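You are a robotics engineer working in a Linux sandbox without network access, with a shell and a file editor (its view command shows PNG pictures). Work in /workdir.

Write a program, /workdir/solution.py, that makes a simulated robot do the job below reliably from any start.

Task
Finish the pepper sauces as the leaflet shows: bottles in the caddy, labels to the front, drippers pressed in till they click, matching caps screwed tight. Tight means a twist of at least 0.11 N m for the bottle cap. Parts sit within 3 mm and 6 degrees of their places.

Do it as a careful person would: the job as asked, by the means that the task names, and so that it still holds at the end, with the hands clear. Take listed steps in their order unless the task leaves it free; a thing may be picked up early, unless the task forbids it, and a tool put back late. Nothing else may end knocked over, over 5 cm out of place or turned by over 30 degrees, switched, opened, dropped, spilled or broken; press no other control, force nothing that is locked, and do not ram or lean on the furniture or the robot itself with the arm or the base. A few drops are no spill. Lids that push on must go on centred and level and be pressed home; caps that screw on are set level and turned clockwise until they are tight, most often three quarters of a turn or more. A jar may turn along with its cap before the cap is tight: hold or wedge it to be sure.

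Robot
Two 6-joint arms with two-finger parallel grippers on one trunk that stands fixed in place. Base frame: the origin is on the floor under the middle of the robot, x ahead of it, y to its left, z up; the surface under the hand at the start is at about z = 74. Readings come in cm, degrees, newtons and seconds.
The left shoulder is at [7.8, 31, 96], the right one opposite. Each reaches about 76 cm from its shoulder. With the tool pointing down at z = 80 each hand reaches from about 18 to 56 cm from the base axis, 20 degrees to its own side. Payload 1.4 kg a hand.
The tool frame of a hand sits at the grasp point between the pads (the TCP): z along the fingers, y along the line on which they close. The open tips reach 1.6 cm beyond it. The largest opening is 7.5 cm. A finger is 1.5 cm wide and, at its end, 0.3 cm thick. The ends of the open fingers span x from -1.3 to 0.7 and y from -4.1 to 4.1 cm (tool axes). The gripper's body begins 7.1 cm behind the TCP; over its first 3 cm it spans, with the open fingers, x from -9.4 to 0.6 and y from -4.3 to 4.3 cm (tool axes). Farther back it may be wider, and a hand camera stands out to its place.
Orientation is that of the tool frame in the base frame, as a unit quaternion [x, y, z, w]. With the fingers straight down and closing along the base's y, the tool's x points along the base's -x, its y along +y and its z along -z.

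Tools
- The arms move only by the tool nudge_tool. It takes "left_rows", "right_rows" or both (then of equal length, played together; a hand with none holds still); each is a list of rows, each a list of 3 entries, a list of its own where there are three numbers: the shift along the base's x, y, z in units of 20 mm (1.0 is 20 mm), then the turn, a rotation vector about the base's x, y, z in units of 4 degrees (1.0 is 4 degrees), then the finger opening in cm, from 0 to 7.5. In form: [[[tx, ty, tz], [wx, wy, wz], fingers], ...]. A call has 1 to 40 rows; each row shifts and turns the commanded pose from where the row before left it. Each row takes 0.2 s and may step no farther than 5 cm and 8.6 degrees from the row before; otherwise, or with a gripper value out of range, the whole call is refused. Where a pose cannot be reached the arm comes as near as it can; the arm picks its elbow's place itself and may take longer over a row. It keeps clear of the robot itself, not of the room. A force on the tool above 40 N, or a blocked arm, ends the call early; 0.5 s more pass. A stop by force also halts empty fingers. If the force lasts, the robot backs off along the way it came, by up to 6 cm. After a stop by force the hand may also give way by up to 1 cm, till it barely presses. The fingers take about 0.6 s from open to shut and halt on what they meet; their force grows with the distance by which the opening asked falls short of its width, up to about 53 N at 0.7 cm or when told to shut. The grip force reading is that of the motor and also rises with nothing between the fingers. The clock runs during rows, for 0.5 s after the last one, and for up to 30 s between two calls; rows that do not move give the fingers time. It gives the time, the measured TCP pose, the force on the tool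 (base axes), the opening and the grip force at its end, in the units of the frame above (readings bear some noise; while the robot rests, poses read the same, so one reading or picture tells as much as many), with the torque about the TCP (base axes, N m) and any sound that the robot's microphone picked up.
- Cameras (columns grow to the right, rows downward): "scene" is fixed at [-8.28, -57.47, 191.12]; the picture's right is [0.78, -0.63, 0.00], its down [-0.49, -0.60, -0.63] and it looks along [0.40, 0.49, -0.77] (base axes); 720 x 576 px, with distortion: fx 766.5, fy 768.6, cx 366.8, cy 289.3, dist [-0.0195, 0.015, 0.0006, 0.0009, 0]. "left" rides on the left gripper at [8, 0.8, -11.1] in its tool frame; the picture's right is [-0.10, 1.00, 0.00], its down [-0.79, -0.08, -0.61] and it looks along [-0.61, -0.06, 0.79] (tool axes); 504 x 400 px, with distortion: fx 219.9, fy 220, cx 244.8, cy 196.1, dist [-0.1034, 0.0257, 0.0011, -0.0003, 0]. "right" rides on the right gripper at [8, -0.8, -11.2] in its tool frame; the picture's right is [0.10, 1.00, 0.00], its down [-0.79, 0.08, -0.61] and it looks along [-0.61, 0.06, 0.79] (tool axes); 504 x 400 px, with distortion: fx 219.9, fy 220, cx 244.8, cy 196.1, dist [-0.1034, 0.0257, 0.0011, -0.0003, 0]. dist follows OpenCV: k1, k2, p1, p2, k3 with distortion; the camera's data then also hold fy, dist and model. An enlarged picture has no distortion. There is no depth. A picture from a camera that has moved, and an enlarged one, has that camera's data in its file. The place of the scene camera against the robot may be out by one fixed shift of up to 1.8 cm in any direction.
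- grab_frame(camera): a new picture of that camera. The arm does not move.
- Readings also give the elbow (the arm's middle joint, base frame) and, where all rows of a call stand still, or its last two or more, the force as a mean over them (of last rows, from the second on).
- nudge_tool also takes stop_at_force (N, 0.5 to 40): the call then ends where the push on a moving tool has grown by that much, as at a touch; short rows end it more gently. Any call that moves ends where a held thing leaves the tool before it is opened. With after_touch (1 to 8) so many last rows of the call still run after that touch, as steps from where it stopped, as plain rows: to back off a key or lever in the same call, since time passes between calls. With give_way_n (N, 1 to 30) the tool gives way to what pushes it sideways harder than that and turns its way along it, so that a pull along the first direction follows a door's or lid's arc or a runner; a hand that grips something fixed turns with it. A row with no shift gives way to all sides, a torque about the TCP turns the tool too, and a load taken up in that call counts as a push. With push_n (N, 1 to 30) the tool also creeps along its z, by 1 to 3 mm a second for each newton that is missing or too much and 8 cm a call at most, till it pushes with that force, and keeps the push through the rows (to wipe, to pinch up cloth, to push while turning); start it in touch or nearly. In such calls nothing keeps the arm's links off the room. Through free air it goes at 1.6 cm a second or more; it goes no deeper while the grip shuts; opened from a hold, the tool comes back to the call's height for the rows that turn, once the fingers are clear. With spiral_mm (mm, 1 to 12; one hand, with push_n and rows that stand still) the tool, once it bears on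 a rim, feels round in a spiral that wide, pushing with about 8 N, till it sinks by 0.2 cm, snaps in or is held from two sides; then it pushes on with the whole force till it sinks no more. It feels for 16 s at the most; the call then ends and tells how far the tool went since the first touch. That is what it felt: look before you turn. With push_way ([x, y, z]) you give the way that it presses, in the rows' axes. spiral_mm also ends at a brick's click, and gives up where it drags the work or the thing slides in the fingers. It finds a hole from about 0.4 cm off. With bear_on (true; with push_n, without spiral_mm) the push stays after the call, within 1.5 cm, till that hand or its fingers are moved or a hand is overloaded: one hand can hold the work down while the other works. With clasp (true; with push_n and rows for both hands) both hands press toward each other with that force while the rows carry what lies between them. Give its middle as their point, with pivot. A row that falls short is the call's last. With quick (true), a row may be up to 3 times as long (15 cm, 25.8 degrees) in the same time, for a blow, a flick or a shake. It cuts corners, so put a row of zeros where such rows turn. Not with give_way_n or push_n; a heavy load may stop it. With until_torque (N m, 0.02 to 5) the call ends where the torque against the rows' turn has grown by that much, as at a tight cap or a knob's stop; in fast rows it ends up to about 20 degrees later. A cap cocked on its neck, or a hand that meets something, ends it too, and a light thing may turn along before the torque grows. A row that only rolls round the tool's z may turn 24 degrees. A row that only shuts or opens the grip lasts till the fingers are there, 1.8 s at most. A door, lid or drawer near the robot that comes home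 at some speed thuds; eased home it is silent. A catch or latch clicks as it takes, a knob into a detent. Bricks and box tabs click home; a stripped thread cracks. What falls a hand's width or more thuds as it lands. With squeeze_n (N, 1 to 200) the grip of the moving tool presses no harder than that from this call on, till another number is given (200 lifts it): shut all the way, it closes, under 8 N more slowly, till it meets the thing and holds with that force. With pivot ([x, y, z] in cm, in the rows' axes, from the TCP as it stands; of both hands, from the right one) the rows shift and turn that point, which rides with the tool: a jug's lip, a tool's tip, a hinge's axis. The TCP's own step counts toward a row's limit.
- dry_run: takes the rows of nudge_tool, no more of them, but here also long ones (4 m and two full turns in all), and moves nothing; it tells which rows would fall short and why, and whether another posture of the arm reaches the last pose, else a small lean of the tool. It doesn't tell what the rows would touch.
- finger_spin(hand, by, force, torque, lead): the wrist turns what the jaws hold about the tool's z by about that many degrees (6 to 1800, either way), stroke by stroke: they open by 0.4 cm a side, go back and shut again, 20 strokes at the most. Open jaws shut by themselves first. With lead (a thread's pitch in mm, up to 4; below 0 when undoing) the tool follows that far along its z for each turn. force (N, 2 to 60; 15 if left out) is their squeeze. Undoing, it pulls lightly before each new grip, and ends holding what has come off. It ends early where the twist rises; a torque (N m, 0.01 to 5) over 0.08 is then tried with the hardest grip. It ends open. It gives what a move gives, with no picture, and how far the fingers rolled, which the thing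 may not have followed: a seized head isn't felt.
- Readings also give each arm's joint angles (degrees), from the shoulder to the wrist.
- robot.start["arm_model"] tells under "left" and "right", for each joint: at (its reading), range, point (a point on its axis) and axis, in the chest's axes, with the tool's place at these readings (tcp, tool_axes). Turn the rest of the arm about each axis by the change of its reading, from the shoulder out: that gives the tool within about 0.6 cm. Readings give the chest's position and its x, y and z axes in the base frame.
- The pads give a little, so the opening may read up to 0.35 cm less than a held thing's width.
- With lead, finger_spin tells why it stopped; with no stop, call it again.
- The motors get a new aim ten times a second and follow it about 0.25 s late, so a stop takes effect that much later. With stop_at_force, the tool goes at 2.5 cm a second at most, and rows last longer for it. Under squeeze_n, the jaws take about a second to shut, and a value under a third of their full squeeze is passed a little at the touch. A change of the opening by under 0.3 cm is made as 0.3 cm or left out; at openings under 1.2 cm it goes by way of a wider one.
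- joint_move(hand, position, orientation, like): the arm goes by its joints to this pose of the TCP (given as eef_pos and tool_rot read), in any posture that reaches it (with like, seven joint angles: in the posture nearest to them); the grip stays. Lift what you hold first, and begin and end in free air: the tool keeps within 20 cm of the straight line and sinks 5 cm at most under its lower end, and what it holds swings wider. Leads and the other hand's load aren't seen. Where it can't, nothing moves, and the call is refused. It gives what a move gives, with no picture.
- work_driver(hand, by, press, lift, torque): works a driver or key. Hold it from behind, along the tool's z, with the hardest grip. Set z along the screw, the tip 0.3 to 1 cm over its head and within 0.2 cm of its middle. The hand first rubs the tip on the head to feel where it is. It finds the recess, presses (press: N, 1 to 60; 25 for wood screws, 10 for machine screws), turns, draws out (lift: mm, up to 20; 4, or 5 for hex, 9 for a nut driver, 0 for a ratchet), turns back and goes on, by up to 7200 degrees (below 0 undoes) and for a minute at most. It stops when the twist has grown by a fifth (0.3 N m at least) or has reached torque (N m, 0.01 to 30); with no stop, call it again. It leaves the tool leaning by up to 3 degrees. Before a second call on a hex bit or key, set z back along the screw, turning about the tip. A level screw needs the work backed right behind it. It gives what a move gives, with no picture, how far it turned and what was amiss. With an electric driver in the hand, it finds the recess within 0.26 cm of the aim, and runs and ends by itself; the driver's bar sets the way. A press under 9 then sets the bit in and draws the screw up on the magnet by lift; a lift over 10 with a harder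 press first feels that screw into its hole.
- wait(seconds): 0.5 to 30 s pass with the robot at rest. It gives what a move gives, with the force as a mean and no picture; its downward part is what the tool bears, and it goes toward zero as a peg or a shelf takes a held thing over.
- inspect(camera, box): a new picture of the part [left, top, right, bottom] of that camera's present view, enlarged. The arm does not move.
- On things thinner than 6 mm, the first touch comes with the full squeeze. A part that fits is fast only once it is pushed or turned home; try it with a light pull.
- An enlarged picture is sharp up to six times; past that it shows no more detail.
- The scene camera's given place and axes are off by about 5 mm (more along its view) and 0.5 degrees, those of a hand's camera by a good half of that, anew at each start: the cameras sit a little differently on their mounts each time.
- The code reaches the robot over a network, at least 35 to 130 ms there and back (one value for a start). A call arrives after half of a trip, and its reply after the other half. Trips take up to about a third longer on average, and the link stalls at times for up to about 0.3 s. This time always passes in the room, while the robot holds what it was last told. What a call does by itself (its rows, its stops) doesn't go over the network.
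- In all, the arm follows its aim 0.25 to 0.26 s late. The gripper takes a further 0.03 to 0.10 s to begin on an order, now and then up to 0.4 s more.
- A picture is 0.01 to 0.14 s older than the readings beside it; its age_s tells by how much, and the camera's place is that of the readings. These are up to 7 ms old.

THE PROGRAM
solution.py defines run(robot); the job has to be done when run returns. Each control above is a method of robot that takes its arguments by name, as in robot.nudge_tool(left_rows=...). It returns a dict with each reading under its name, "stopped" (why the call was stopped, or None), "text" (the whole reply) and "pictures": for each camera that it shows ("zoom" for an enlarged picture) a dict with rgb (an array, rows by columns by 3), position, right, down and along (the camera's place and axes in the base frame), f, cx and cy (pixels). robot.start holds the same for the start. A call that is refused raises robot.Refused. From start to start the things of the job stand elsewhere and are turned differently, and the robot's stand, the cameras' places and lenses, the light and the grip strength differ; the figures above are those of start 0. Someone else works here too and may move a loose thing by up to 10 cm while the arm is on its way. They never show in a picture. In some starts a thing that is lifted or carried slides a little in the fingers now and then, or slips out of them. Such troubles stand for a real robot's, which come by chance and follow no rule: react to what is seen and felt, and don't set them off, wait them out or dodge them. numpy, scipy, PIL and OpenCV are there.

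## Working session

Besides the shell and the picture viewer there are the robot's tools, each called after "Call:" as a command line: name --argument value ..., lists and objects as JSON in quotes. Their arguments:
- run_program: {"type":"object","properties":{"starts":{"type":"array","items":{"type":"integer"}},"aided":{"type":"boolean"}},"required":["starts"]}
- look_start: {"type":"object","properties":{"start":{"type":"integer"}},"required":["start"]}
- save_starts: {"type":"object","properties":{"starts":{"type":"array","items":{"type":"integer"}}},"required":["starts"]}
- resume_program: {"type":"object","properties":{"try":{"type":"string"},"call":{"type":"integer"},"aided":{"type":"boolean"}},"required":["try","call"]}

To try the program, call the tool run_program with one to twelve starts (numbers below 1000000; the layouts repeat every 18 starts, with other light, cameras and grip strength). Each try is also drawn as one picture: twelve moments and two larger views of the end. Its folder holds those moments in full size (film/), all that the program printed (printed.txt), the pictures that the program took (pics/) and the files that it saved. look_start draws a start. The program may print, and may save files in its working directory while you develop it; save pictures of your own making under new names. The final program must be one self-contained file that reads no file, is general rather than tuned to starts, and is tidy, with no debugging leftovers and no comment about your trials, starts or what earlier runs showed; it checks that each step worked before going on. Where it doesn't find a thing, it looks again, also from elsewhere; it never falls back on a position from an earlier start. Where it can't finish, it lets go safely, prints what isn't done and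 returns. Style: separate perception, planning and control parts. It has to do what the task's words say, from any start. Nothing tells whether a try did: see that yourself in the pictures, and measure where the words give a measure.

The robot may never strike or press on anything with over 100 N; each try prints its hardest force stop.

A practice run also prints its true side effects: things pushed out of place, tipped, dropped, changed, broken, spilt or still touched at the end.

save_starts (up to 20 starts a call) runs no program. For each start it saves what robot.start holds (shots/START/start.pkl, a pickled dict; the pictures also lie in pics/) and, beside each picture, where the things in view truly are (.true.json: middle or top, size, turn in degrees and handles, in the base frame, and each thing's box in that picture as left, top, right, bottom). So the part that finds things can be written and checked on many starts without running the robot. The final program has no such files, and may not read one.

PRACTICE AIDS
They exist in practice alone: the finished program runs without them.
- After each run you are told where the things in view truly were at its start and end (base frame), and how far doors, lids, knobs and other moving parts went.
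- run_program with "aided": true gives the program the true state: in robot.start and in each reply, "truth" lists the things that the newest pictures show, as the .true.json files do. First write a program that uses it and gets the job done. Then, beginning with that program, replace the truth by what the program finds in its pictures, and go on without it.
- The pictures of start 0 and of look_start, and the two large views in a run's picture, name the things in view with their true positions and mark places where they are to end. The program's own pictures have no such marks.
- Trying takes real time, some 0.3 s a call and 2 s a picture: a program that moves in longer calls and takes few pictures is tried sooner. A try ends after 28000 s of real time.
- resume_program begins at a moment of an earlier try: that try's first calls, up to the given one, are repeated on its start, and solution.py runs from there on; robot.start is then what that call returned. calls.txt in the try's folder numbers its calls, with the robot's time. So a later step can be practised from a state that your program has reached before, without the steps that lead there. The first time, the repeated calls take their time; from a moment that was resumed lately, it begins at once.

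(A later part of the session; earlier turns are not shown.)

```bash
cd /workdir/dev; cat src/f_job.py
```

```text
# ======================================================================================
# The job: handling the parts, step by step
# ======================================================================================

TIGHT = 0.2         # N m beyond what the arm's own friction reads: nearly twice what the task asks for


class Job(Crew):

    def __init__(self, robot):
        super().__init__(robot)
        self.refused = robot.Refused
        self.home = self.bench = None       # where the caddy stood at first, and where it is worked on

    # ---- taking and leaving ----

    def approach(self, arm, thing, grip, grasp):
        """Bring the open fingers round a thing, looking on the way, and shut them."""
        arm.opening = grip.opening
        self.planner.failed.append(thing.pose @ grasp)
        self.move(arm, thing.pose @ grasp @ pose([0, 0, -grip.stops[0]]))
        self.look(arm, thing.base, 3)
        if np.isinf(self.planner.approach_cost(arm, thing, grip, thing.pose @ grasp)):
            raise Trouble(f"the {thing.name} stands elsewhere than planned for")
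        for back in grip.stops[1:]:
            arm.reach(thing.pose @ grasp @ pose([0, 0, -back]), across=0.12, height=0.2 if back < 1 else 0.4, free=back > 0)
            if thing.period or back > 2:
                self.look(arm, thing.base)
            if not thing.period and back < 3 and not self.close_up(arm, thing):
                raise Moved(thing.base)
        arm.reach(thing.pose @ grasp, across=0.12, height=0.18, tries=4, free=thing.shape is not DRIPPER)
        if thing.shape is BOTTLE and thing.front is None:
            raise Trouble(f"the {thing.name} has been turned")
        if abs(arm.grip(0, grip.squeeze) - grip.width) > 0.4:
            raise Trouble(f"the fingers missed the {thing.name}")
        self.planner.failed.pop()

    def pick(self, arm, thing, grasp):
        self.approach(arm, thing, GRIPS[thing.shape], grasp)
        thing.put(thing.pose, arm)
        arm.load = thing
        self.close_up(arm, thing)
        arm.line(shifted(arm.pose, 2 * UP), 0.5)
        self.feel_load(arm)

    def feel_load(self, arm, view=None):
        """Make sure that the load is still held, and see how it lies in the hand."""
        if not arm.holding:
            raise Trouble(f"the {arm.load.name} slipped out")
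        if not self.close_up(arm, arm.load, view):
            raise Trouble(f"the {arm.load.name} has shifted in the hand")

    def let_go(self, arm, opening, back):
        arm.relax()
        arm.grip(opening)
        arm.load = None
        self.withdraw(arm, back)

    def withdraw(self, arm, back):
        """Draw back along the fingers, swinging them forward if the arm cannot rise so far."""
        for swing in (0, 8, 16, 24):
            target = arm.pose @ pose(rotation=turn([0, -swing, 0])) @ pose([0, 0, -back])
            if arm.kinematics.margin(arm.solve(target)) > 0:
                return arm.line(target, 1.5)

    def put_down(self, arm, frame):
        thing = arm.load
        if frame is None:
            raise Trouble(f"no room to set the {thing.name} down")
        self.move(arm, shifted(frame, 2.5 * UP) @ inv(thing.local))
        self.feel_load(arm)
        arm.reach(shifted(frame, UP) @ inv(thing.local), across=0.3)
        arm.line(shifted(frame, -0.8 * UP) @ inv(thing.local), 0.3, free=False, stop_at_force=10)
        arm.relax()
        thing.put(levelled(thing.pose, thing.shape.middle))
        self.let_go(arm, GRIPS[thing.shape].opening, GRIPS[thing.shape].stops[0])

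    def empty_hands(self, keep=None):
        for arm in self.arms:
            if arm.load not in (None, keep):
                self.put_down(arm, self.planner.stopover(arm))

    def fetch(self, thing, holder, seat):
        """Get a thing into a hand that can set it in its seat, which is a function of the labels read.
        Gives the arm and the seat, turned to suit it."""
        self.empty_hands(keep=thing)
        self.bring_caddy_near()
        for _ in range(4):
            if thing.carrier not in self.arms:
                if thing.period:
                    self.read_front(thing)
                choice = self.planner.grasp(thing, holder, seat())
                if choice is None:
                    raise Trouble(f"the {thing.name} cannot be grasped")
                self.pick(choice[1], thing, choice[2])
            arm = thing.carrier
            chosen = self.planner.seating(arm, holder, seat())
            if chosen is not None:
                return arm, chosen
            if thing.shape is DRIPPER:
                break
            self.put_down(arm, self.planner.stopover(arm, holder, seat()))
        raise Trouble(f"the {thing.name} cannot be brought to its place")

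    # ---- the caddy ----

    def slide(self, target):
        """Slide the empty caddy over the table to a pose; tells whether there is a grip for that."""
        caddy, choice = self.scene.caddy, self.planner.slide_grip(target)
        if choice is None:
            return False
        arm, grip, grasp = choice
        self.approach(arm, caddy, grip, grasp)
        self.home = caddy.pose if self.home is None else self.home
        held = inv(arm.pose) @ caddy.pose
        target = shifted(target, (caddy.pose - target)[2, 3] * UP)
        length = 6 * misfit(target, caddy.pose)
        self.escort(arm, held, glide(caddy.pose, target, np.arange(0.7, length + 1, 0.7) / length))
        self.let_go(arm, grip.opening, grip.stops[0])
        self.look(arm, caddy, 3)
        return True

    def escort(self, arm, held, frames):
        """Take the caddy, which lies at `held` from the hand, through poses as far as the arm reaches."""
        path = arm.solve(frames @ inv(held))
        try:
            arm.follow([arm.joints, *path[~np.isnan(path.cumsum(0)[:, 0])]], free=False)
        finally:
            self.scene.caddy.put(levelled(arm.pose @ held, CADDY.middle))

    def bring_caddy_near(self):
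        caddy = self.scene.caddy
        if not self.scene.riders(caddy) and (self.bench is None or misfit(self.bench, caddy.pose) > 0.6):
            self.empty_hands()
            for spot in itertools.islice(self.planner.caddy_spots(), 40):
                if misfit(spot, caddy.pose) < 0.2 or self.slide(spot):
                    break
            self.bench = caddy.pose

    def put_caddy_back(self):
        caddy = self.scene.caddy
        for _ in range(5):
            left, cargo = misfit(self.home, caddy.pose), [thing for thing in self.scene.things if thing.base is caddy]
            choice = self.planner.shove(caddy.pose, self.home, left - 0.2, cargo) if left > 0.75 else None
            if choice is None:
                break
            arm, arm.opening, tool, motion = choice
            self.move(arm, caddy.pose @ tool @ pose([0, 0, -7]))
            self.look(arm, caddy, 3)
            arm.reach(caddy.pose @ inv(motion[1]) @ tool, across=0.4, height=0.3)
            self.escort(arm, inv(tool), caddy.pose @ np.r_[motion, motion[-1:] @ motion[1]])
            self.withdraw(arm, 7)
            self.look(arm, caddy, 3)
        if misfit(self.home, caddy.pose) > 0.9:
            raise Trouble("the caddy is not back in its place")

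    # ---- the three steps of the leaflet ----

    def set_bottle(self, colour):
        scene, caddy, bottle = self.scene, self.scene.caddy, self.scene.bottles[colour]
        if bottle.carrier is not caddy:
            arm, seat = self.fetch(bottle, caddy, lambda: scene.pocket(colour))
            rim = CADDY_TOP - POCKET_FLOOR

            def above(height):
                return shifted(caddy.pose @ seat, height * UP) @ inv(bottle.local)

            self.move(arm, above(rim + 2))
            self.look(arm, caddy, 3)
            for height in (rim + 1.5, rim + 0.7):
                self.feel_load(arm)
                arm.reach(above(height), place_of(bottle.local))
                self.look(arm, caddy)
            self.feel_load(arm)
            arm.reach(above(rim + 0.7), place_of(bottle.local))
            arm.line(above(-1.2), 0.4, free=False, stop_at_force=10)
            self.feel_load(arm)
            if (bottle.pose - caddy.pose @ seat)[2, 3] > 0.7:
                raise Trouble(f"the {bottle.name} did not go into its pocket")
            bottle.sit(caddy, seat)
            self.let_go(arm, 5.4, 8)
            self.look(arm, caddy)
            if not self.close_up(arm, bottle) or norm(place_of(bottle.local - seat)) > 0.9:
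                print("CHECK FAILED", bottle.name, place_of(bottle.local - seat))

    def align(self, arm, bottle, seat, tip, heights):
        """Bring a held thing down over a bottle's neck, so that the shoulder alone will lower it home, and do that.
        At `tip` above its seat it enters the bottle; the heights count from there. Gives how high it comes to rest."""
        thing = arm.load

        def hover(height, across):
            point = apply(thing.local, [0, 0, thing.shape.corners[:, 2].min()])
            target = shifted(bottle.pose @ seat, tip * UP) @ inv(thing.local)
            arm.reach(shifted(target, -arm.arc(point) * height), point, across=across, height=0.3, tries=10)

        self.move(arm, shifted(bottle.pose @ seat, (tip + heights[0] + 0.7) * UP) @ inv(thing.local))
        self.look(arm, self.scene.caddy, 3)
        for height, across in zip(heights, (0.25, 0.12, 0.07)):
            hover(height, across)
            self.see_neck(arm, bottle)
        hover(heights[-1], 0.07)
        arm.sink((thing.pose - bottle.pose @ seat)[2, 3], place_of(thing.local))
        return self.see_neck(arm, bottle)[2] - seat[2, 3]

    def see_neck(self, arm, bottle):
        """Measure a neck and the thing held over it in one picture; gives the thing's place on the bottle."""
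        thing = arm.load
        view = arm.view(np.vstack([apply(bottle.pose, NECK.corners), apply(thing.pose, thing.shape.corners)]), 0.5)
        self.feel_load(arm, view)
        if not self.close_up(arm, bottle, view):
            raise Moved(self.scene.caddy)
        return place_of(inv(bottle.pose) @ thing.pose)

    def set_dripper(self, colour):
        scene, bottle = self.scene, self.scene.bottles[colour]
        seat = pose([0, 0, BOTTLE_TOP])
        begun = [thing for thing in scene.drippers if thing.carrier in (bottle, *self.arms)]
        dripper = begun[0] if begun else min(scene.riders(scene.rest), key=lambda thing: (self.planner.grasp(thing, bottle, seat) or [np.inf])[0])
        if dripper.carrier is not bottle:
            arm, seat = self.fetch(dripper, bottle, lambda: seat)
            if self.align(arm, bottle, seat, PLUG, (1.8, 0.9, 0.45)) > 0.6:
                raise Trouble("the dripper did not find the neck")
            arm.snapped = False
            for force in (14, 20, 27, 34):
                arm.line(shifted(arm.pose, -(2 + force / 5) * UP), 0.4, free=False, stop_at_force=force)
                if arm.snapped:
                    break
            else:
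                raise Trouble("the dripper did not click")
            dripper.sit(bottle, seat)
            self.let_go(arm, 3.6, 4)
            self.check_seated(arm, dripper)

    def check_seated(self, arm, thing):
        view = arm.view(np.vstack([apply(thing.carrier.pose, NECK.corners), apply(thing.pose, thing.shape.corners)]), 1.5)
        if not (self.close_up(arm, thing.carrier, view) and self.close_up(arm, thing, view)) or (thing.local - thing.seat)[2, 3] > 0.35:
            print("CHECK FAILED", thing.name, place_of(thing.local - thing.seat))

    def set_cap(self, colour):
        bottle, cap = self.scene.bottles[colour], self.scene.caps[colour]
        if cap.carrier is not bottle:
            arm, seat = self.fetch(cap, bottle, lambda: pose([0, 0, CAP_LOOSE]))
            if self.align(arm, bottle, seat, 1.0, (2.4, 1.7, 1.0)) > 0.5:
                raise Trouble(f"the {cap.name} did not go over the neck")
            cap.sit(bottle, seat)
            self.let_go(arm, GRIPS[CAP].opening, 4)
        self.tighten(cap)

    def tighten(self, cap):
        """Turn a cap clockwise, stroke by stroke, till it resists."""
        choice, grip = self.planner.stroke(cap), GRIPS[CAP]
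        if choice is None:
            raise Trouble(f"the {cap.name} is out of reach for turning")
        arm, tilt, headings = choice
        first, middle, last = headings[[0, len(headings) // 2, -1]]

        def at(heading, swing=0, back=0):
            return hand_pose(apply(cap.pose, grip.point), heading, tilt + swing) @ pose([0, 0, -back])

        def centre(*where):
            arm.reach(at(*where), across=0.15)
            if not self.close_up(arm, cap):
                raise Moved(self.scene.caddy)
            return apply(cap.pose, grip.point)

        arm.opening = grip.opening
        self.move(arm, at(middle, 15, 6))
        self.look(arm, self.scene.caddy, 3)
        centre(middle, 15, 3.5)
        centre(middle)
        centre(first)
        idle = np.interp(np.arange(len(headings)), *arm.sweep(at(headings)))
        drift = centre(last)
        for stroke in range(1300 // int(first - last)):
            point = centre(first)
            drift = drift - point if stroke == 0 else drift
            arm.reach(at(first), across=0.1)
            if abs(arm.grip(0, grip.squeeze) - grip.width) > 0.4:
                raise Trouble(f"the fingers missed the {cap.name}")
            steps, twists = arm.sweep(shifted(at(headings), np.linspace(-0.7 * UP, drift - 0.7 * UP, len(headings))), idle, TIGHT)
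            cap.turned += first - headings[steps[-1]]
            arm.relax()
            arm.grip(grip.opening)
            if twists[-1] >= TIGHT:
                break
        else:
            raise Trouble(f"the {cap.name} does not get tight")
        arm.line(at(middle))
        cap.sit(cap.carrier, pose([0, 0, CAP_TIGHT]))
        self.withdraw(arm, 4)
        self.check_seated(arm, cap)

    # ---- seeing it through ----

    def back_off(self, arm):
        """Get a hand, with what it still holds, clear of the things round it."""
        arm.relax()
        if arm.load is not None and not arm.holding:
            arm.load.forget()
            arm.load = None
        if arm.load is None and arm.opening == 0:
            arm.grip(min(max(arm.width + 1.6, 4), OPEN))
        for _ in range(3):
            if self.space.clearance(arm, arm.joints[None], arm.width, arm.load)[0] > 1.2 and arm.pose[2, 3] > TABLE + 5:
                break
            if arm.load is None:
                self.withdraw(arm, 3.5)
            else:
                arm.line(shifted(arm.pose, 2.5 * UP), 1.0)

    def recover(self, trouble):
        """Get the hands clear after a step that failed, and forget where a thing was that has got away."""
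        for arm in self.arms:
            self.back_off(arm)
        if isinstance(trouble, Moved):
            self.find_again(trouble.thing)

    def attempt(self, *steps):
        """Do some steps, and start them over if one fails. Tells whether they are done."""
        for _ in range(6):
            try:
                for step in steps:
                    step()
                return True
            except (Trouble, self.refused) as trouble:
                print("Starting over:", trouble)
                with contextlib.suppress(Trouble, self.refused):
                    self.recover(trouble)
        return False

    def finish(self):
        self.empty_hands()
        for arm in self.arms:
            self.park(arm)

    def assemble(self):
        """Go through the leaflet's steps, each for all three sauces. Gives what is not done."""
        stages = {"set the {} bottle in the caddy": self.set_bottle, "press a dripper into the {} bottle": self.set_dripper,
                  "screw the {} cap tight": self.set_cap}
        undone = [text.format(colour) for text in stages for colour in COLOURS]
        if self.attempt(self.survey):
            for text, step in stages.items():
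                parts = self.scene.caps if step == self.set_cap else self.scene.bottles
                colours = sorted(COLOURS, key=lambda colour: self.planner.remoteness(parts[colour]) if parts[colour].known else 0)
                for colour in colours * 2:
                    if text.format(colour) in undone and self.attempt(self.search, functools.partial(step, colour)):
                        undone.remove(text.format(colour))
                if any(text.format(colour) in undone for colour in COLOURS):
                    break
        return undone

    def do(self):
        """Gives the steps that are not done."""
        undone = self.assemble()
        self.attempt(self.empty_hands)
        if self.home is not None and not self.attempt(self.search, self.put_caddy_back):
            undone.append("put the caddy back")
        if not self.attempt(self.finish):
            undone.append("take the hands clear")
        return undone


def run(robot):
    undone = Job(robot).do()
    print("Not done: " + "; ".join(undone) if undone else "The pepper sauces are finished.")
```

```bash
cd /workdir/dev; cat src/b_perception.py; cat src/b_scene.py
```

```text
# ======================================================================================
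# Perception: colour masks, coarse matching and edge fitting of the known shapes
# ======================================================================================

USUAL_WOOD = np.array([0.15, 0.26, 5.12])


def chroma(rgb):
    """Log red over green, log green over blue, and log brightness."""
    log = np.log(cv2.GaussianBlur(rgb, (0, 0), 0.8).astype(np.float32) + 8)
    return np.dstack([log[..., 0] - log[..., 1], log[..., 1] - log[..., 2], log.mean(2)])


def camera_pose(picture):
    axes = np.array([picture["right"], picture["down"], picture["along"]]).T
    return pose(picture["position"], Rotation.from_matrix(axes).as_matrix())


class View:
    """A picture without distortion and the pose of its camera. Colours count from the table's wood."""

    def __init__(self, picture, frame, wood=USUAL_WOOD):
        self.rgb, self.frame = np.ascontiguousarray(picture["rgb"]), frame
        self.f, self.centre = float(picture["f"]), np.array([picture["cx"], picture["cy"]], float)
        self.size = np.array(self.rgb.shape[1::-1])
        self.blind = np.zeros(self.rgb.shape[:2], np.uint8)
        if "dist" in picture:
            lens = np.array([[self.f, 0, self.centre[0]], [0, self.f, self.centre[1]], [0, 0, 1]])
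            raw = lens.copy()
            raw[1, 1] = picture.get("fy", self.f)
            self.rgb = cv2.undistort(self.rgb, raw, np.asarray(picture["dist"], float), None, lens)
        self.log = np.log(self.rgb.astype(np.float32) + 20)
        self.tint = chroma(self.rgb) - np.asarray(wood, np.float32)

    @property
    def eye(self):
        return self.frame[:3, 3]

    def project(self, points):
        local = (np.asarray(points) - self.eye) @ self.frame[:3, :3]
        return self.f * local[..., :2] / np.maximum(local[..., 2:], 0.5) + self.centre

    def ray(self, pixels):
        flat = (np.asarray(pixels, float) - self.centre) / self.f
        return np.concatenate([flat, np.ones(flat.shape[:-1] + (1,))], -1) @ self.frame[:3, :3].T

    def on_level(self, pixels, z):
        ray = self.ray(pixels)
        return self.eye + ray * (z - self.eye[2]) / np.minimum(ray[..., 2:], -1e-3)

    def lookup(self, image, points):
        """The image's values at points in space, and which of the points are in open view."""
        pixels = np.rint(self.project(points)).astype(int)
        inside = ((pixels >= 3) & (pixels < self.size - 3)).all(-1)
        x, y = np.moveaxis(np.clip(pixels, 0, self.size - 1), -1, 0)
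        return image[y, x], inside & (self.blind[y, x] == 0)

    def silhouette(self, shape, frame, glass=1):
        image = np.zeros(self.blind.shape, np.uint8)
        for loft in shape.solids:
            rings = np.clip(self.project(apply(frame, loft.rings)), -5000, 5000)
            for band in zip(rings[:-1], rings[1:]):
                hull = cv2.convexHull(np.rint(np.vstack(band)).astype(np.int32))
                cv2.fillConvexPoly(image, hull, glass if loft.glass else 1)
        return image

    def in_sight(self, points, others):
        """Which of the points are in open view, with none of the other things before them."""
        toward = (self.eye - points) / norm(self.eye - points, axis=1, keepdims=True)
        sight, seen = points[:, None] + toward[:, None] * np.linspace(0.3, 18, 36)[:, None], self.lookup(self.blind, points)[1]
        for shape, frame in others:
            seen &= ~(shape.depth(apply(inv(frame), sight)) > -0.1).any(1)
        return seen

    def hidden(self, shape, frame, others):
        """Where the hand, or others of the things that stand nearer, hide a shape."""
        hidden, distance = self.blind > 0, norm(apply(frame, shape.middle) - self.eye)
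        for other, other_frame in others:
            if norm(apply(other_frame, other.middle) - self.eye) < distance:
                hidden |= self.silhouette(other, other_frame) > 0
        return hidden

    def mask(self, colour):
        a, b, light = np.moveaxis(self.tint, 2, 0)
        if colour == "green":
            olive = (a < 0) & (b > 0.2) & ((b < 0.55) | (light < -0.6))
            return olive | (a < -0.19) & (b > -0.08) & (a < b - 0.3)
        if colour == "yellow":
            return (a > -0.15) & (a < 0.36) & (b > 0.28) & (b > 1.8 * a + 0.12) & ~self.mask("green")
        if colour == "red":
            return (a > 0.33) & (b < 0.9 * a - 0.27)
        if colour == "brown":
            return (a > 0.09) & (a < 0.55) & (b > 0.9 * a - 0.27) & (b < 1.2 * a + 0.07)
        if colour == "white":
            return (a < -0.03) & (a > -0.25) & (b < -0.07) & (light > -0.75)
        if colour == "wood":
            return (np.abs(a - 0.01) < 0.08) & (b > -0.1) & (b < 0.2) & (light > -0.9)
        return (a > -0.17) & (a < 0.08) & (b > -0.35) & (b < 0.15)      # paper, in any light


def wood_colour(view):
    """The table's colour for this camera, from the stretch of it in front of the robot."""
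    tint, seen = view.lookup(view.tint, grid(range(30, 60), range(-40, 40), [TABLE]))
    wood = tint[seen & (np.abs(tint[:, 0]) < 0.15) & (np.abs(tint[:, 1] - 0.03) < 0.16) & (tint[:, 2] > -0.8)]
    return USUAL_WOOD + (np.median(wood, 0) if len(wood) > 40 else 0)


def table_edge(view, nearest):
    """How near to the robot the picture shows unbroken table, going back from x = `nearest`."""
    wood = view.mask("wood") & (view.tint[..., 2] > -0.5)
    for x in np.arange(nearest, 12, -0.5):
        values, seen = view.lookup(wood, grid([x], range(-20, 21), [TABLE]))
        if seen.sum() < 12 or values[seen].mean() < 0.6:
            break
        nearest = x
    return nearest


def visible_edges(view, shape, frame, others, spacing=4.0):
    """Points along the shape's edges that nothing hides, with the edges' directions."""
    eye = apply(inv(frame), view.eye)
    starts, ends = shape.edges(eye)
    lengths = norm(view.project(apply(frame, ends)) - view.project(apply(frame, starts)), axis=1).clip(1e-6, 2000)
    run = np.r_[0, np.cumsum(lengths)]
    at = np.arange(spacing / 2, run[-1], spacing)
    index = np.searchsorted(run, at) - 1
    along = (ends - starts)[index]
    points = starts[index] + along * ((at - run[index]) / lengths[index])[:, None]
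    shown = view.lookup(view.blind, apply(frame, points))[1]
    points, along = points[shown], along[shown]
    toward = (eye - points) / norm(eye - points, axis=1, keepdims=True)
    sight = points[:, None] + toward[:, None] * np.r_[0, np.geomspace(0.1, 14, 30)][:, None]
    hidden = (shape.depth(sight) > 0.03).any(1)
    for other, other_frame in others:
        hidden |= (other.depth(apply(inv(other_frame) @ frame, sight)) > 0.03).any(1)
    return points[~hidden], along[~hidden] / norm(along[~hidden], axis=1, keepdims=True)


def edge_pixels(view, frame, points, along):
    """Where edge points lie in the picture, and the directions across their edges."""
    pixels = view.project(apply(frame, points))
    tangents = view.project(apply(frame, points + 0.01 * along)) - pixels
    return pixels, tangents[:, ::-1] * [1, -1] / (norm(tangents, axis=1, keepdims=True) + 1e-12)


def edge_strength(slope):
    """A change of colour counts for more than one of brightness, which a shadow also makes."""
    grey = slope.mean(-1, keepdims=True)
    return np.sqrt(grey[..., 0] ** 2 + 3 * ((slope - grey) ** 2).sum(-1))


def profiles(image, pixels, normals, steps):
    """The image across each of the points, averaged a little way along the edge."""
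    tangents = normals[:, ::-1] * [1, -1]
    taps = (pixels[:, None, None] + normals[:, None, None] * steps[:, None, None]
            + tangents[:, None, None] * np.arange(-2.0, 3.0)[:, None]).astype(np.float32).reshape(len(pixels), -1, 2)
    values = cv2.remap(np.float32(image), taps[..., 0], taps[..., 1], cv2.INTER_LINEAR, borderMode=cv2.BORDER_REPLICATE)
    return values.reshape(len(pixels), len(steps), 5, -1).mean(2)


def edge_peaks(view, pixels, normals, reach, mask=None, expected=None):
    """Offsets and strengths of the edges across each point: those of the picture, or those of a
    mask that run the same way round as the expected one's."""
    steps = np.arange(-reach - 3, reach + 4.0)
    slope = gaussian_filter1d(profiles(view.log if mask is None else mask, pixels, normals, steps),
                              1.0, 1, order=1, mode="nearest")
    if mask is None:
        strength = edge_strength(slope)
    else:
        sense = np.rint(np.diff(profiles(expected, pixels, normals, np.array([-2.5, 2.5]))[..., 0]))
        strength = 0.25 * np.maximum(slope[..., 0] * sense, 0)
    before, here, after = strength[:, 2:-4], strength[:, 3:-3], strength[:, 4:-2]
    offsets = steps[3:-3] + 0.5 * (before - after) / np.minimum(before - 2 * here + after, -1e-6)
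    return offsets, np.where((here > before) & (here >= after) & (here > 0.012), here, 0)


class Fit:
    """A fitted pose, with the share and the number of the edge points that the picture bears out."""

    def __init__(self, frame, share=0.0, count=0, spread=None):
        self.frame, self.share, self.count, self.score = frame, share, count, 0.0
        self.spread = np.full(6, 9.0) if spread is None else spread

    def merit(self):
        return self.share + self.score / 2

    @property
    def sure(self):
        return self.share > 0.78 and self.score > 0.45 and self.count > 30


def fit_edges(view, shape, guess, slack, others=(), mask=None, axes=np.eye(4)):
    """Move the shape till its edges lie on the picture's, and first on a mask's outline if one is given.
    `slack` is the doubt in the guess: three shifts along and three turns about the `axes`."""
    axes, rough, reaches = np.kron(np.eye(2), axes[:3, :3]), () if mask is None else (16, 8), (5, 3, 3)
    prior = axes @ np.diag(np.r_[slack[:3], np.radians(slack[3:])] ** -2.0) @ axes.T
    frame = guess
    for stage, reach in enumerate((*rough, *reaches)):
        points, along = visible_edges(view, shape, frame, others)
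        if len(points) < 10:
            return Fit(frame)
        pixels, normals = edge_pixels(view, frame, points, along)
        outline = (mask, view.silhouette(shape, frame, glass=0)) if stage < len(rough) else ()
        offsets, strengths = edge_peaks(view, pixels, normals, reach, *outline)
        for width in np.geomspace(0.6 * reach, max(0.25 * reach, 0.7), 4):
            world, middle = apply(frame, points), apply(frame, shape.middle)
            gaps = offsets - ((view.project(world) - pixels) * normals).sum(1, keepdims=True)
            votes = np.sqrt(np.minimum(strengths / 0.08, 1)) * np.exp(-0.5 * (gaps / width) ** 2)
            best = np.arange(len(points)), votes.argmax(1)
            gap, vote = gaps[best], votes[best]
            local = (world - view.eye) @ view.frame[:3, :3]
            pull = np.c_[normals, -(normals * local[:, :2]).sum(1) / local[:, 2]] * view.f / local[:, 2:]
            pull = pull @ view.frame[:3, :3].T
            jacobian = np.c_[pull, np.cross(world - middle, pull)]
            weighted = jacobian.T * vote / (2 * width) ** 2
            back = np.r_[apply(guess, shape.middle) - middle, np.radians(turn_of(guess @ inv(frame)))]
            normal = weighted @ jacobian + prior
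            step = np.linalg.solve(normal, weighted @ gap + prior @ back)
            rotation = turn(np.degrees(step[3:])) @ frame[:3, :3]
            frame = pose(middle + step[:3] - rotation @ shape.middle, rotation)
    good = (vote > 0.1) & (np.abs(gap) < 1.3)
    spread = np.sqrt(np.diag(inv(normal)))
    return Fit(frame, good.mean(), good.sum(), np.r_[spread[:3], np.degrees(spread[3:])])


def match_edges(view, shape, guess, radius, depth, others=()):
    """Try every place within `radius` across the view and `depth` along it, and give the one at
    which the shape's edges meet the most edges of the picture."""
    points, along = visible_edges(view, shape, guess, others)
    if len(points) < 10:
        return guess
    local, normals = apply(inv(view.frame) @ guess, points), edge_pixels(view, guess, points, along)[1]
    middle = np.median(local, 0)
    scale = min(1.0, 30 * middle[2] / view.f / max(radius, 0.9))
    image = cv2.GaussianBlur(cv2.resize(view.log, None, fx=scale, fy=scale, interpolation=cv2.INTER_AREA), (0, 0), 0.9)
    down, right = np.gradient(image, axis=(0, 1))
    maps = [np.sqrt(np.minimum(edge_strength(right * np.cos(angle) + down * np.sin(angle)) / 0.08, 1))
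            for angle in np.arange(8) * np.pi / 8]
    maps = np.array([np.pad(strength - cv2.GaussianBlur(strength, (0, 0), 3.0), 1) for strength in maps], np.float32)
    bins = np.rint(np.arctan2(normals[:, 1], normals[:, 0]) * 8 / np.pi).astype(int) % 8
    across, best = np.linspace(-radius, radius, 2 * int(radius * view.f * scale / middle[2]) + 3), (-np.inf,)
    for farther in np.linspace(-depth, depth, 2 * int(np.ceil(depth / 0.2)) + 1):
        shift = middle * farther / middle[2]
        moved = (local + shift)[:, None]
        pixels = view.f * (moved[..., :2] + across[:, None]) / np.maximum(moved[..., 2:], 0.5) + view.centre
        x, y = np.moveaxis(np.clip(np.rint((pixels + 0.5) * scale + 0.5).astype(int), 0, np.array(maps.shape[:0:-1]) - 1), -1, 0)
        score = maps[bins[:, None, None], y[:, :, None], x[:, None, :]].mean(0) - 0.02 * np.add.outer(across ** 2, across ** 2) / radius ** 2
        row, column = np.unravel_index(score.argmax(), score.shape)
        best = max(best, (score[row, column], *(shift + [across[column], across[row], 0])))
    return shifted(guess, view.frame[:3, :3] @ best[1:])


def match_mask(view, shape, guess, mask, radius, others=()):
    """Slide the shape over its level, by up to `radius`, to where its silhouette best covers the
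    mask and its surroundings do not. Gives the pose and a score from -1 to 1."""
    middle = apply(guess, shape.middle)
    per_cm = view.f / max(norm(middle - view.eye), 1.0)
    evidence, inside = np.where(view.hidden(shape, guess, others), 0, 2.0 * mask - 1), view.silhouette(shape, guess, glass=0)
    scale = min(1.0, 7.0 / per_cm * max(1.0, 3.0 / shape.radius))
    evidence, inside = (cv2.resize(image.astype(np.float32), None, fx=scale, fy=scale, interpolation=cv2.INTER_AREA)
                        for image in (evidence, inside))
    if inside.sum() < 6:
        return guess, -1.0
    band = 2 * max(2, int(0.25 * np.sqrt(inside.sum()) ** 0.85)) + 1
    around = cv2.dilate(inside, np.ones((band, band))) - inside
    kernel = 0.6 * inside / inside.sum() - 0.4 * around / max(around.sum(), 1)
    x, y, w, h = cv2.boundingRect((kernel != 0).astype(np.uint8))
    pad = int(radius * per_cm * scale) + 1
    window = cv2.copyMakeBorder(evidence, pad, pad, pad, pad, cv2.BORDER_CONSTANT)[y:y + h + 2 * pad, x:x + w + 2 * pad]
    _, score, _, where = cv2.minMaxLoc(cv2.matchTemplate(window, kernel[y:y + h, x:x + w], cv2.TM_CCORR))
    moved = view.on_level(view.project(middle) + (np.array(where) - pad) / scale, middle[2])
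    return shifted(guess, moved - middle), score


def match_pockets(view, guess, others):
    """Slide the caddy lengthwise to where its pockets cover the dark stretches of its top."""
    top = grid(np.arange(-14, 14, 0.1), (-1.5, 0, 1.5), [CADDY_TOP])
    light, seen = view.lookup(view.tint[..., 2], apply(guess, top))[0], view.in_sight(apply(guess, top), others)
    best = (0.5, guess)
    for shift in np.arange(-3, 3, 0.1):
        used, wood = seen & (np.abs(top[:, 0] - shift) < 11.5), np.abs(wrap(top[:, 0] - shift, POCKET_PITCH)) > 2.15
        if min((used & wood).sum(), (used & ~wood).sum()) > 45:
            best = max(best, (np.corrcoef(light[used], wood[used])[0, 1], guess @ pose([shift, 0, 0])), key=lambda match: match[0])
    return best[1]


def fingertip_rays(view, tips):
    """The directions in which the two open fingertips are seen, or None against a dark background."""
    rays = []
    for tip in view.project(tips):
        half = int(view.f * 0.06)
        left, top = np.rint(tip - half).astype(int)
        light = view.tint[max(top, 0):top + 2 * half, max(left, 0):left + 2 * half, 2]
        if light.shape != (2 * half, 2 * half):
            return None
        dark, bright = np.percentile(light[-half // 2:], 8), np.median(light[:half])
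        level = np.log((np.exp(dark) + np.exp(bright)) / 2)
        _, labels, stats, _ = cv2.connectedComponentsWithStats((light < min(level, dark + 0.6)).astype(np.uint8))
        finger = np.bincount(labels[-1], minlength=2)[1:].argmax() + 1
        if bright - dark < 0.7 or finger >= len(stats) or stats[finger, cv2.CC_STAT_TOP] < 3:
            return None
        rows, columns = np.nonzero(labels == finger)
        apex = rows <= rows.min() + view.f * 0.004
        if np.ptp(columns[apex]) > view.f * 0.025:
            return None
        rays.append(view.ray([left + columns[apex].mean(), top + rows.min() - 0.5]))
    return rays


def seeds(view, thing, known):
    """Places at which the picture shows a large enough patch of the thing's colour with table round it,
    and none of the known things."""
    mask, wood = np.uint8(view.mask(thing.colour) & (view.blind == 0)), view.mask("wood")
    for other in known:
        if other.colour == thing.colour:
            mask[cv2.dilate(view.silhouette(other.shape, other.pose), np.ones((5, 5))) > 0] = 0
    mask = cv2.morphologyEx(cv2.morphologyEx(mask, cv2.MORPH_OPEN, np.ones((2, 2))), cv2.MORPH_CLOSE, np.ones((5, 5)))
    count, labels, stats, middles = cv2.connectedComponentsWithStats(mask)
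    found = []
    for label in range(1, count):
        frame, area = upright(view.on_level(middles[label], TABLE + thing.shape.middle[2])), stats[label, cv2.CC_STAT_AREA]
        if area > 15 and 15 < frame[0, 3] < 80 and abs(frame[1, 3]) < 65:
            share = area / max(view.silhouette(thing.shape, frame, glass=0).sum(), 1)
            near, far = (cv2.dilate(np.uint8(labels == label), np.ones((size, size))) for size in (5, 13))
            if 0.2 < share < 3 and wood[far > near].mean() > 0.25:
                found.append((abs(np.log(share / 0.8)), frame))
    return [frame for _, frame in sorted(found, key=lambda seed: seed[0])[:3]]


def share_of(view, mask, points, others=()):
    """The share of the points that lie on the mask, of those in plain sight, and the share in plain sight."""
    values, seen = view.lookup(mask, points)[0], view.in_sight(points, others)
    return values[seen].sum() / max(seen.sum(), 1), seen.mean()


def coverage(view, thing, frame, others):
    """How well a thing's colour fills its outline, but for labels and the like, and keeps within it; at most 1."""
    inside, mask = view.silhouette(thing.shape, frame, glass=0), view.mask(thing.colour)
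    distance = norm(apply(frame, thing.shape.middle) - view.eye)
    band = np.ones((2 * int(0.8 * view.f / max(distance, 8)) + 1,) * 2)
    around = (cv2.dilate(inside, band) > inside) & (view.blind == 0)
    for other in others:
        around &= view.silhouette(*other) == 0
    shown = (inside > 0) & ~view.hidden(thing.shape, frame, others)
    if shown.sum() < 0.2 * inside.sum() + 20:
        return 0.0
    return min(mask[shown].mean() / (0.7 if thing.period else 0.9), 1) - mask[around].sum() / (around.sum() + 1)


class Scene:
    """Where the parts are, as last seen."""

    def __init__(self):
        self.caddy, self.rest = Thing("caddy", CADDY, "brown", 180), Thing("dripper rest", REST, "brown", 180)
        self.bottles = {colour: Thing(colour + " bottle", BOTTLE, colour, 90) for colour in COLOURS}
        self.caps = {colour: Thing(colour + " cap", CAP, colour) for colour in COLOURS}
        self.drippers = [Thing("dripper", DRIPPER, "white") for _ in COLOURS]
        self.things = [self.caddy, *self.bottles.values(), self.rest, *self.drippers, *self.caps.values()]
        for slot, dripper in enumerate(self.drippers, -1):
            dripper.sit(self.rest, pose([slot * REST_PITCH, 0, REST_TOP]))
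        self.near_edge = 60.0

    def loose(self):
        return [thing for thing in self.things if thing.known and thing.carrier is None]

    def missing(self):
        return [thing for thing in self.things if thing.local is None]

    def riders(self, carrier):
        return [thing for thing in self.things if thing.carrier is carrier]

    def pocket(self, colour):
        """Where a bottle belongs in the caddy's frame, with its label toward the caddy's strip."""
        place = pose([(COLOURS.index(colour) - 1) * POCKET_PITCH, 0, POCKET_FLOOR])
        return self.caddy.front @ place @ inv(self.bottles[colour].front)

    def around(self, thing, frame):
        """The shapes and poses of what may hide a thing that stands at `frame`."""
        nearby = [(other.shape, other.pose) for other in self.things
                  if other is not thing and other.known and not other.rides_on(thing)]
        riding = [(rider.shape, frame @ rider.local) for rider in self.riders(thing)]
        riding += [(top.shape, frame @ rider.local @ top.local) for rider in self.riders(thing) for top in self.riders(rider)]
        return riding + [(shape, at) for shape, at in nearby if apart(at, frame) < shape.radius + thing.shape.radius + 14]

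    def gap(self, shape, frame, ignore=()):
        """How far a shape at each of some upright poses stays from the loose things."""
        points = np.vstack([apply(other.pose, other.shape.cloud) for other in self.loose() if other not in ignore])
        out = np.abs(apply(inv(frame), points)[..., :2]) - shape.foot[:, :2].max(0)
        return norm(np.maximum(out, 0), axis=-1).min(-1)

    def examine(self, view, thing, guess, radius, yaws, lean):
        """The best fit of an upright thing near a guess, for a camera whose lean is in doubt by `lean`.
        Its `score` tells how well its colour fills its outline."""
        shape, mask = thing.shape, view.mask(thing.colour)
        shift = max(1.0, np.radians(lean) * norm(place_of(guess) - view.eye))
        slack = np.array([shift, shift, shift, lean + 1.5, lean + 1.5, 6 if thing.period else 0.1])

        def fitted(frame, outline=None):
            fit = fit_edges(view, shape, frame, slack, self.around(thing, frame), outline)
            fit.score = coverage(view, thing, fit.frame, self.around(thing, fit.frame))
            return fit

        trials = [match_mask(view, shape, guess @ spun(yaw), mask, radius, self.around(thing, guess)) for yaw in yaws]
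        fits = [fitted(frame, mask) for frame, score in sorted(trials, key=lambda trial: -trial[1])[:3] if score > 0.1]
        best = max(fits, key=Fit.merit, default=Fit(guess))
        start = levelled(best.frame if radius > 2 else guess, shape.middle)
        for yaw in (0, -10, 10, -20, 20)[:5 if shape is BOTTLE else 1]:
            if best.score > 0.4 and (best.share < 0.86 or yaw == 0):
                frame = match_edges(view, shape, start @ spun(yaw), 1.0, 1.0, self.around(thing, start))
                best = max(best, fitted(frame), key=Fit.merit)
        if shape is CADDY and best.score > 0.4:
            others = self.around(thing, best.frame)
            for frame in (match_edges(view, shape, best.frame, 2.5, 2.5, others), match_pockets(view, best.frame, others)):
                best = max(best, fitted(frame), key=Fit.merit)
        return best

    def track_held(self, view, thing, hand):
        """The best fit of a held thing, which may have slid between the pads and pivoted about them."""
        others = [other for other in self.around(thing, thing.pose) if other[0] is not REST]
        best = Fit(thing.pose)
        for radius, pivot in itertools.product((0.9, 2.5), (0, 4, -4, 9, -9, 15, -15)):
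            if best.share > (0.88 if radius < 1 else 0.6):
                break
            start = hand @ pose(rotation=turn([0, pivot, 0])) @ thing.local
            guess = match_edges(view, thing.shape, start, radius, radius / 2, others)
            fit = fit_edges(view, thing.shape, guess, np.array([0.4, 0.12, 0.4, 1, 3, 1]), others, axes=hand)
            if fit.share > best.share + 0.04:
                best = fit
        return best

    def track_standing(self, view, thing):
        """The best fit of a thing that stands close before the hand. Of a bottle with a dripper in it
        little shows but faint glass, so that is kept to the height that its pocket gives it."""
        others = [other for other in self.around(thing, thing.pose) if other[0] is not REST]
        if not any(rider.shape is DRIPPER for rider in self.riders(thing)):
            guess = match_edges(view, thing.shape, thing.pose, 0.9, 0.5, others)
            return fit_edges(view, thing.shape, guess, np.array([0.3, 0.3, 0.3, 0.5, 0.5, 1]), others)
        others = [other for other in others if other[0] is not DRIPPER or apart(other[1], thing.pose) > 2]
        guess = match_edges(view, PLUGGED, thing.pose, 0.9, 0.25, others)
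        neck, level = (apply(frame, BOTTLE_TOP * UP) for frame in (guess, thing.carrier.pose @ thing.seat))
        guess = shifted(guess, view.on_level(view.project(neck), level[2]) - neck)
        return fit_edges(view, PLUGGED, guess, np.array([0.3, 0.3, 0.03, 0.5, 0.5, 1]), others)

    def stands_free(self, view, thing, frame):
        """Whether the table shows round the foot of a thing, as it does not round a drawing or a part of another."""
        ring = thing.shape.foot * (1 + 1.2 / np.abs(thing.shape.foot).max(0).clip(0.1))
        wood, seen = share_of(view, view.mask("wood"), apply(frame, ring), [(thing.shape, frame), *self.around(thing, frame)])
        middle = apply(frame, thing.shape.middle)
        inside = [other.shape.solids[0].depth(apply(inv(other.pose), middle) * [1, 1, 0] + UP) > -1
                  for other in self.loose() if other is not thing]
        return wood > 0.45 and seen > 0.1 and not any(inside)

    def face_points(self, thing, side):
        """Where a bottle's label or the caddy's strip would be if this side were its front, and the way it faces."""
        patch = grid(np.linspace(-10, 10, 30), [-4], [1.8, 2.5, 3.2]) if thing is self.caddy else grid(
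            np.linspace(-1.1, 1.1, 7), [-2], np.linspace(4.3, 7.2, 9))
        frame = thing.pose @ spun(side * thing.period)
        return apply(frame, patch), -frame[:3, 1]

    def read_faces(self, view, thing):
        """Add what a picture shows of a bottle's label or of the caddy's strip."""
        others = self.around(thing, thing.pose)
        for side in range(len(thing.faces)):
            points, normal = self.face_points(thing, side)
            toward = view.eye - points.mean(0)
            if normal @ toward > 0.2 * norm(toward):
                paper, seen = share_of(view, view.mask("paper"), points, others)
                plain = share_of(view, view.mask(thing.colour), points, others)[0]
                thing.faces[side] += (seen > 0.4) * seen * (int(paper > 0.4) - int(paper < 0.15 and plain > 0.4))
```

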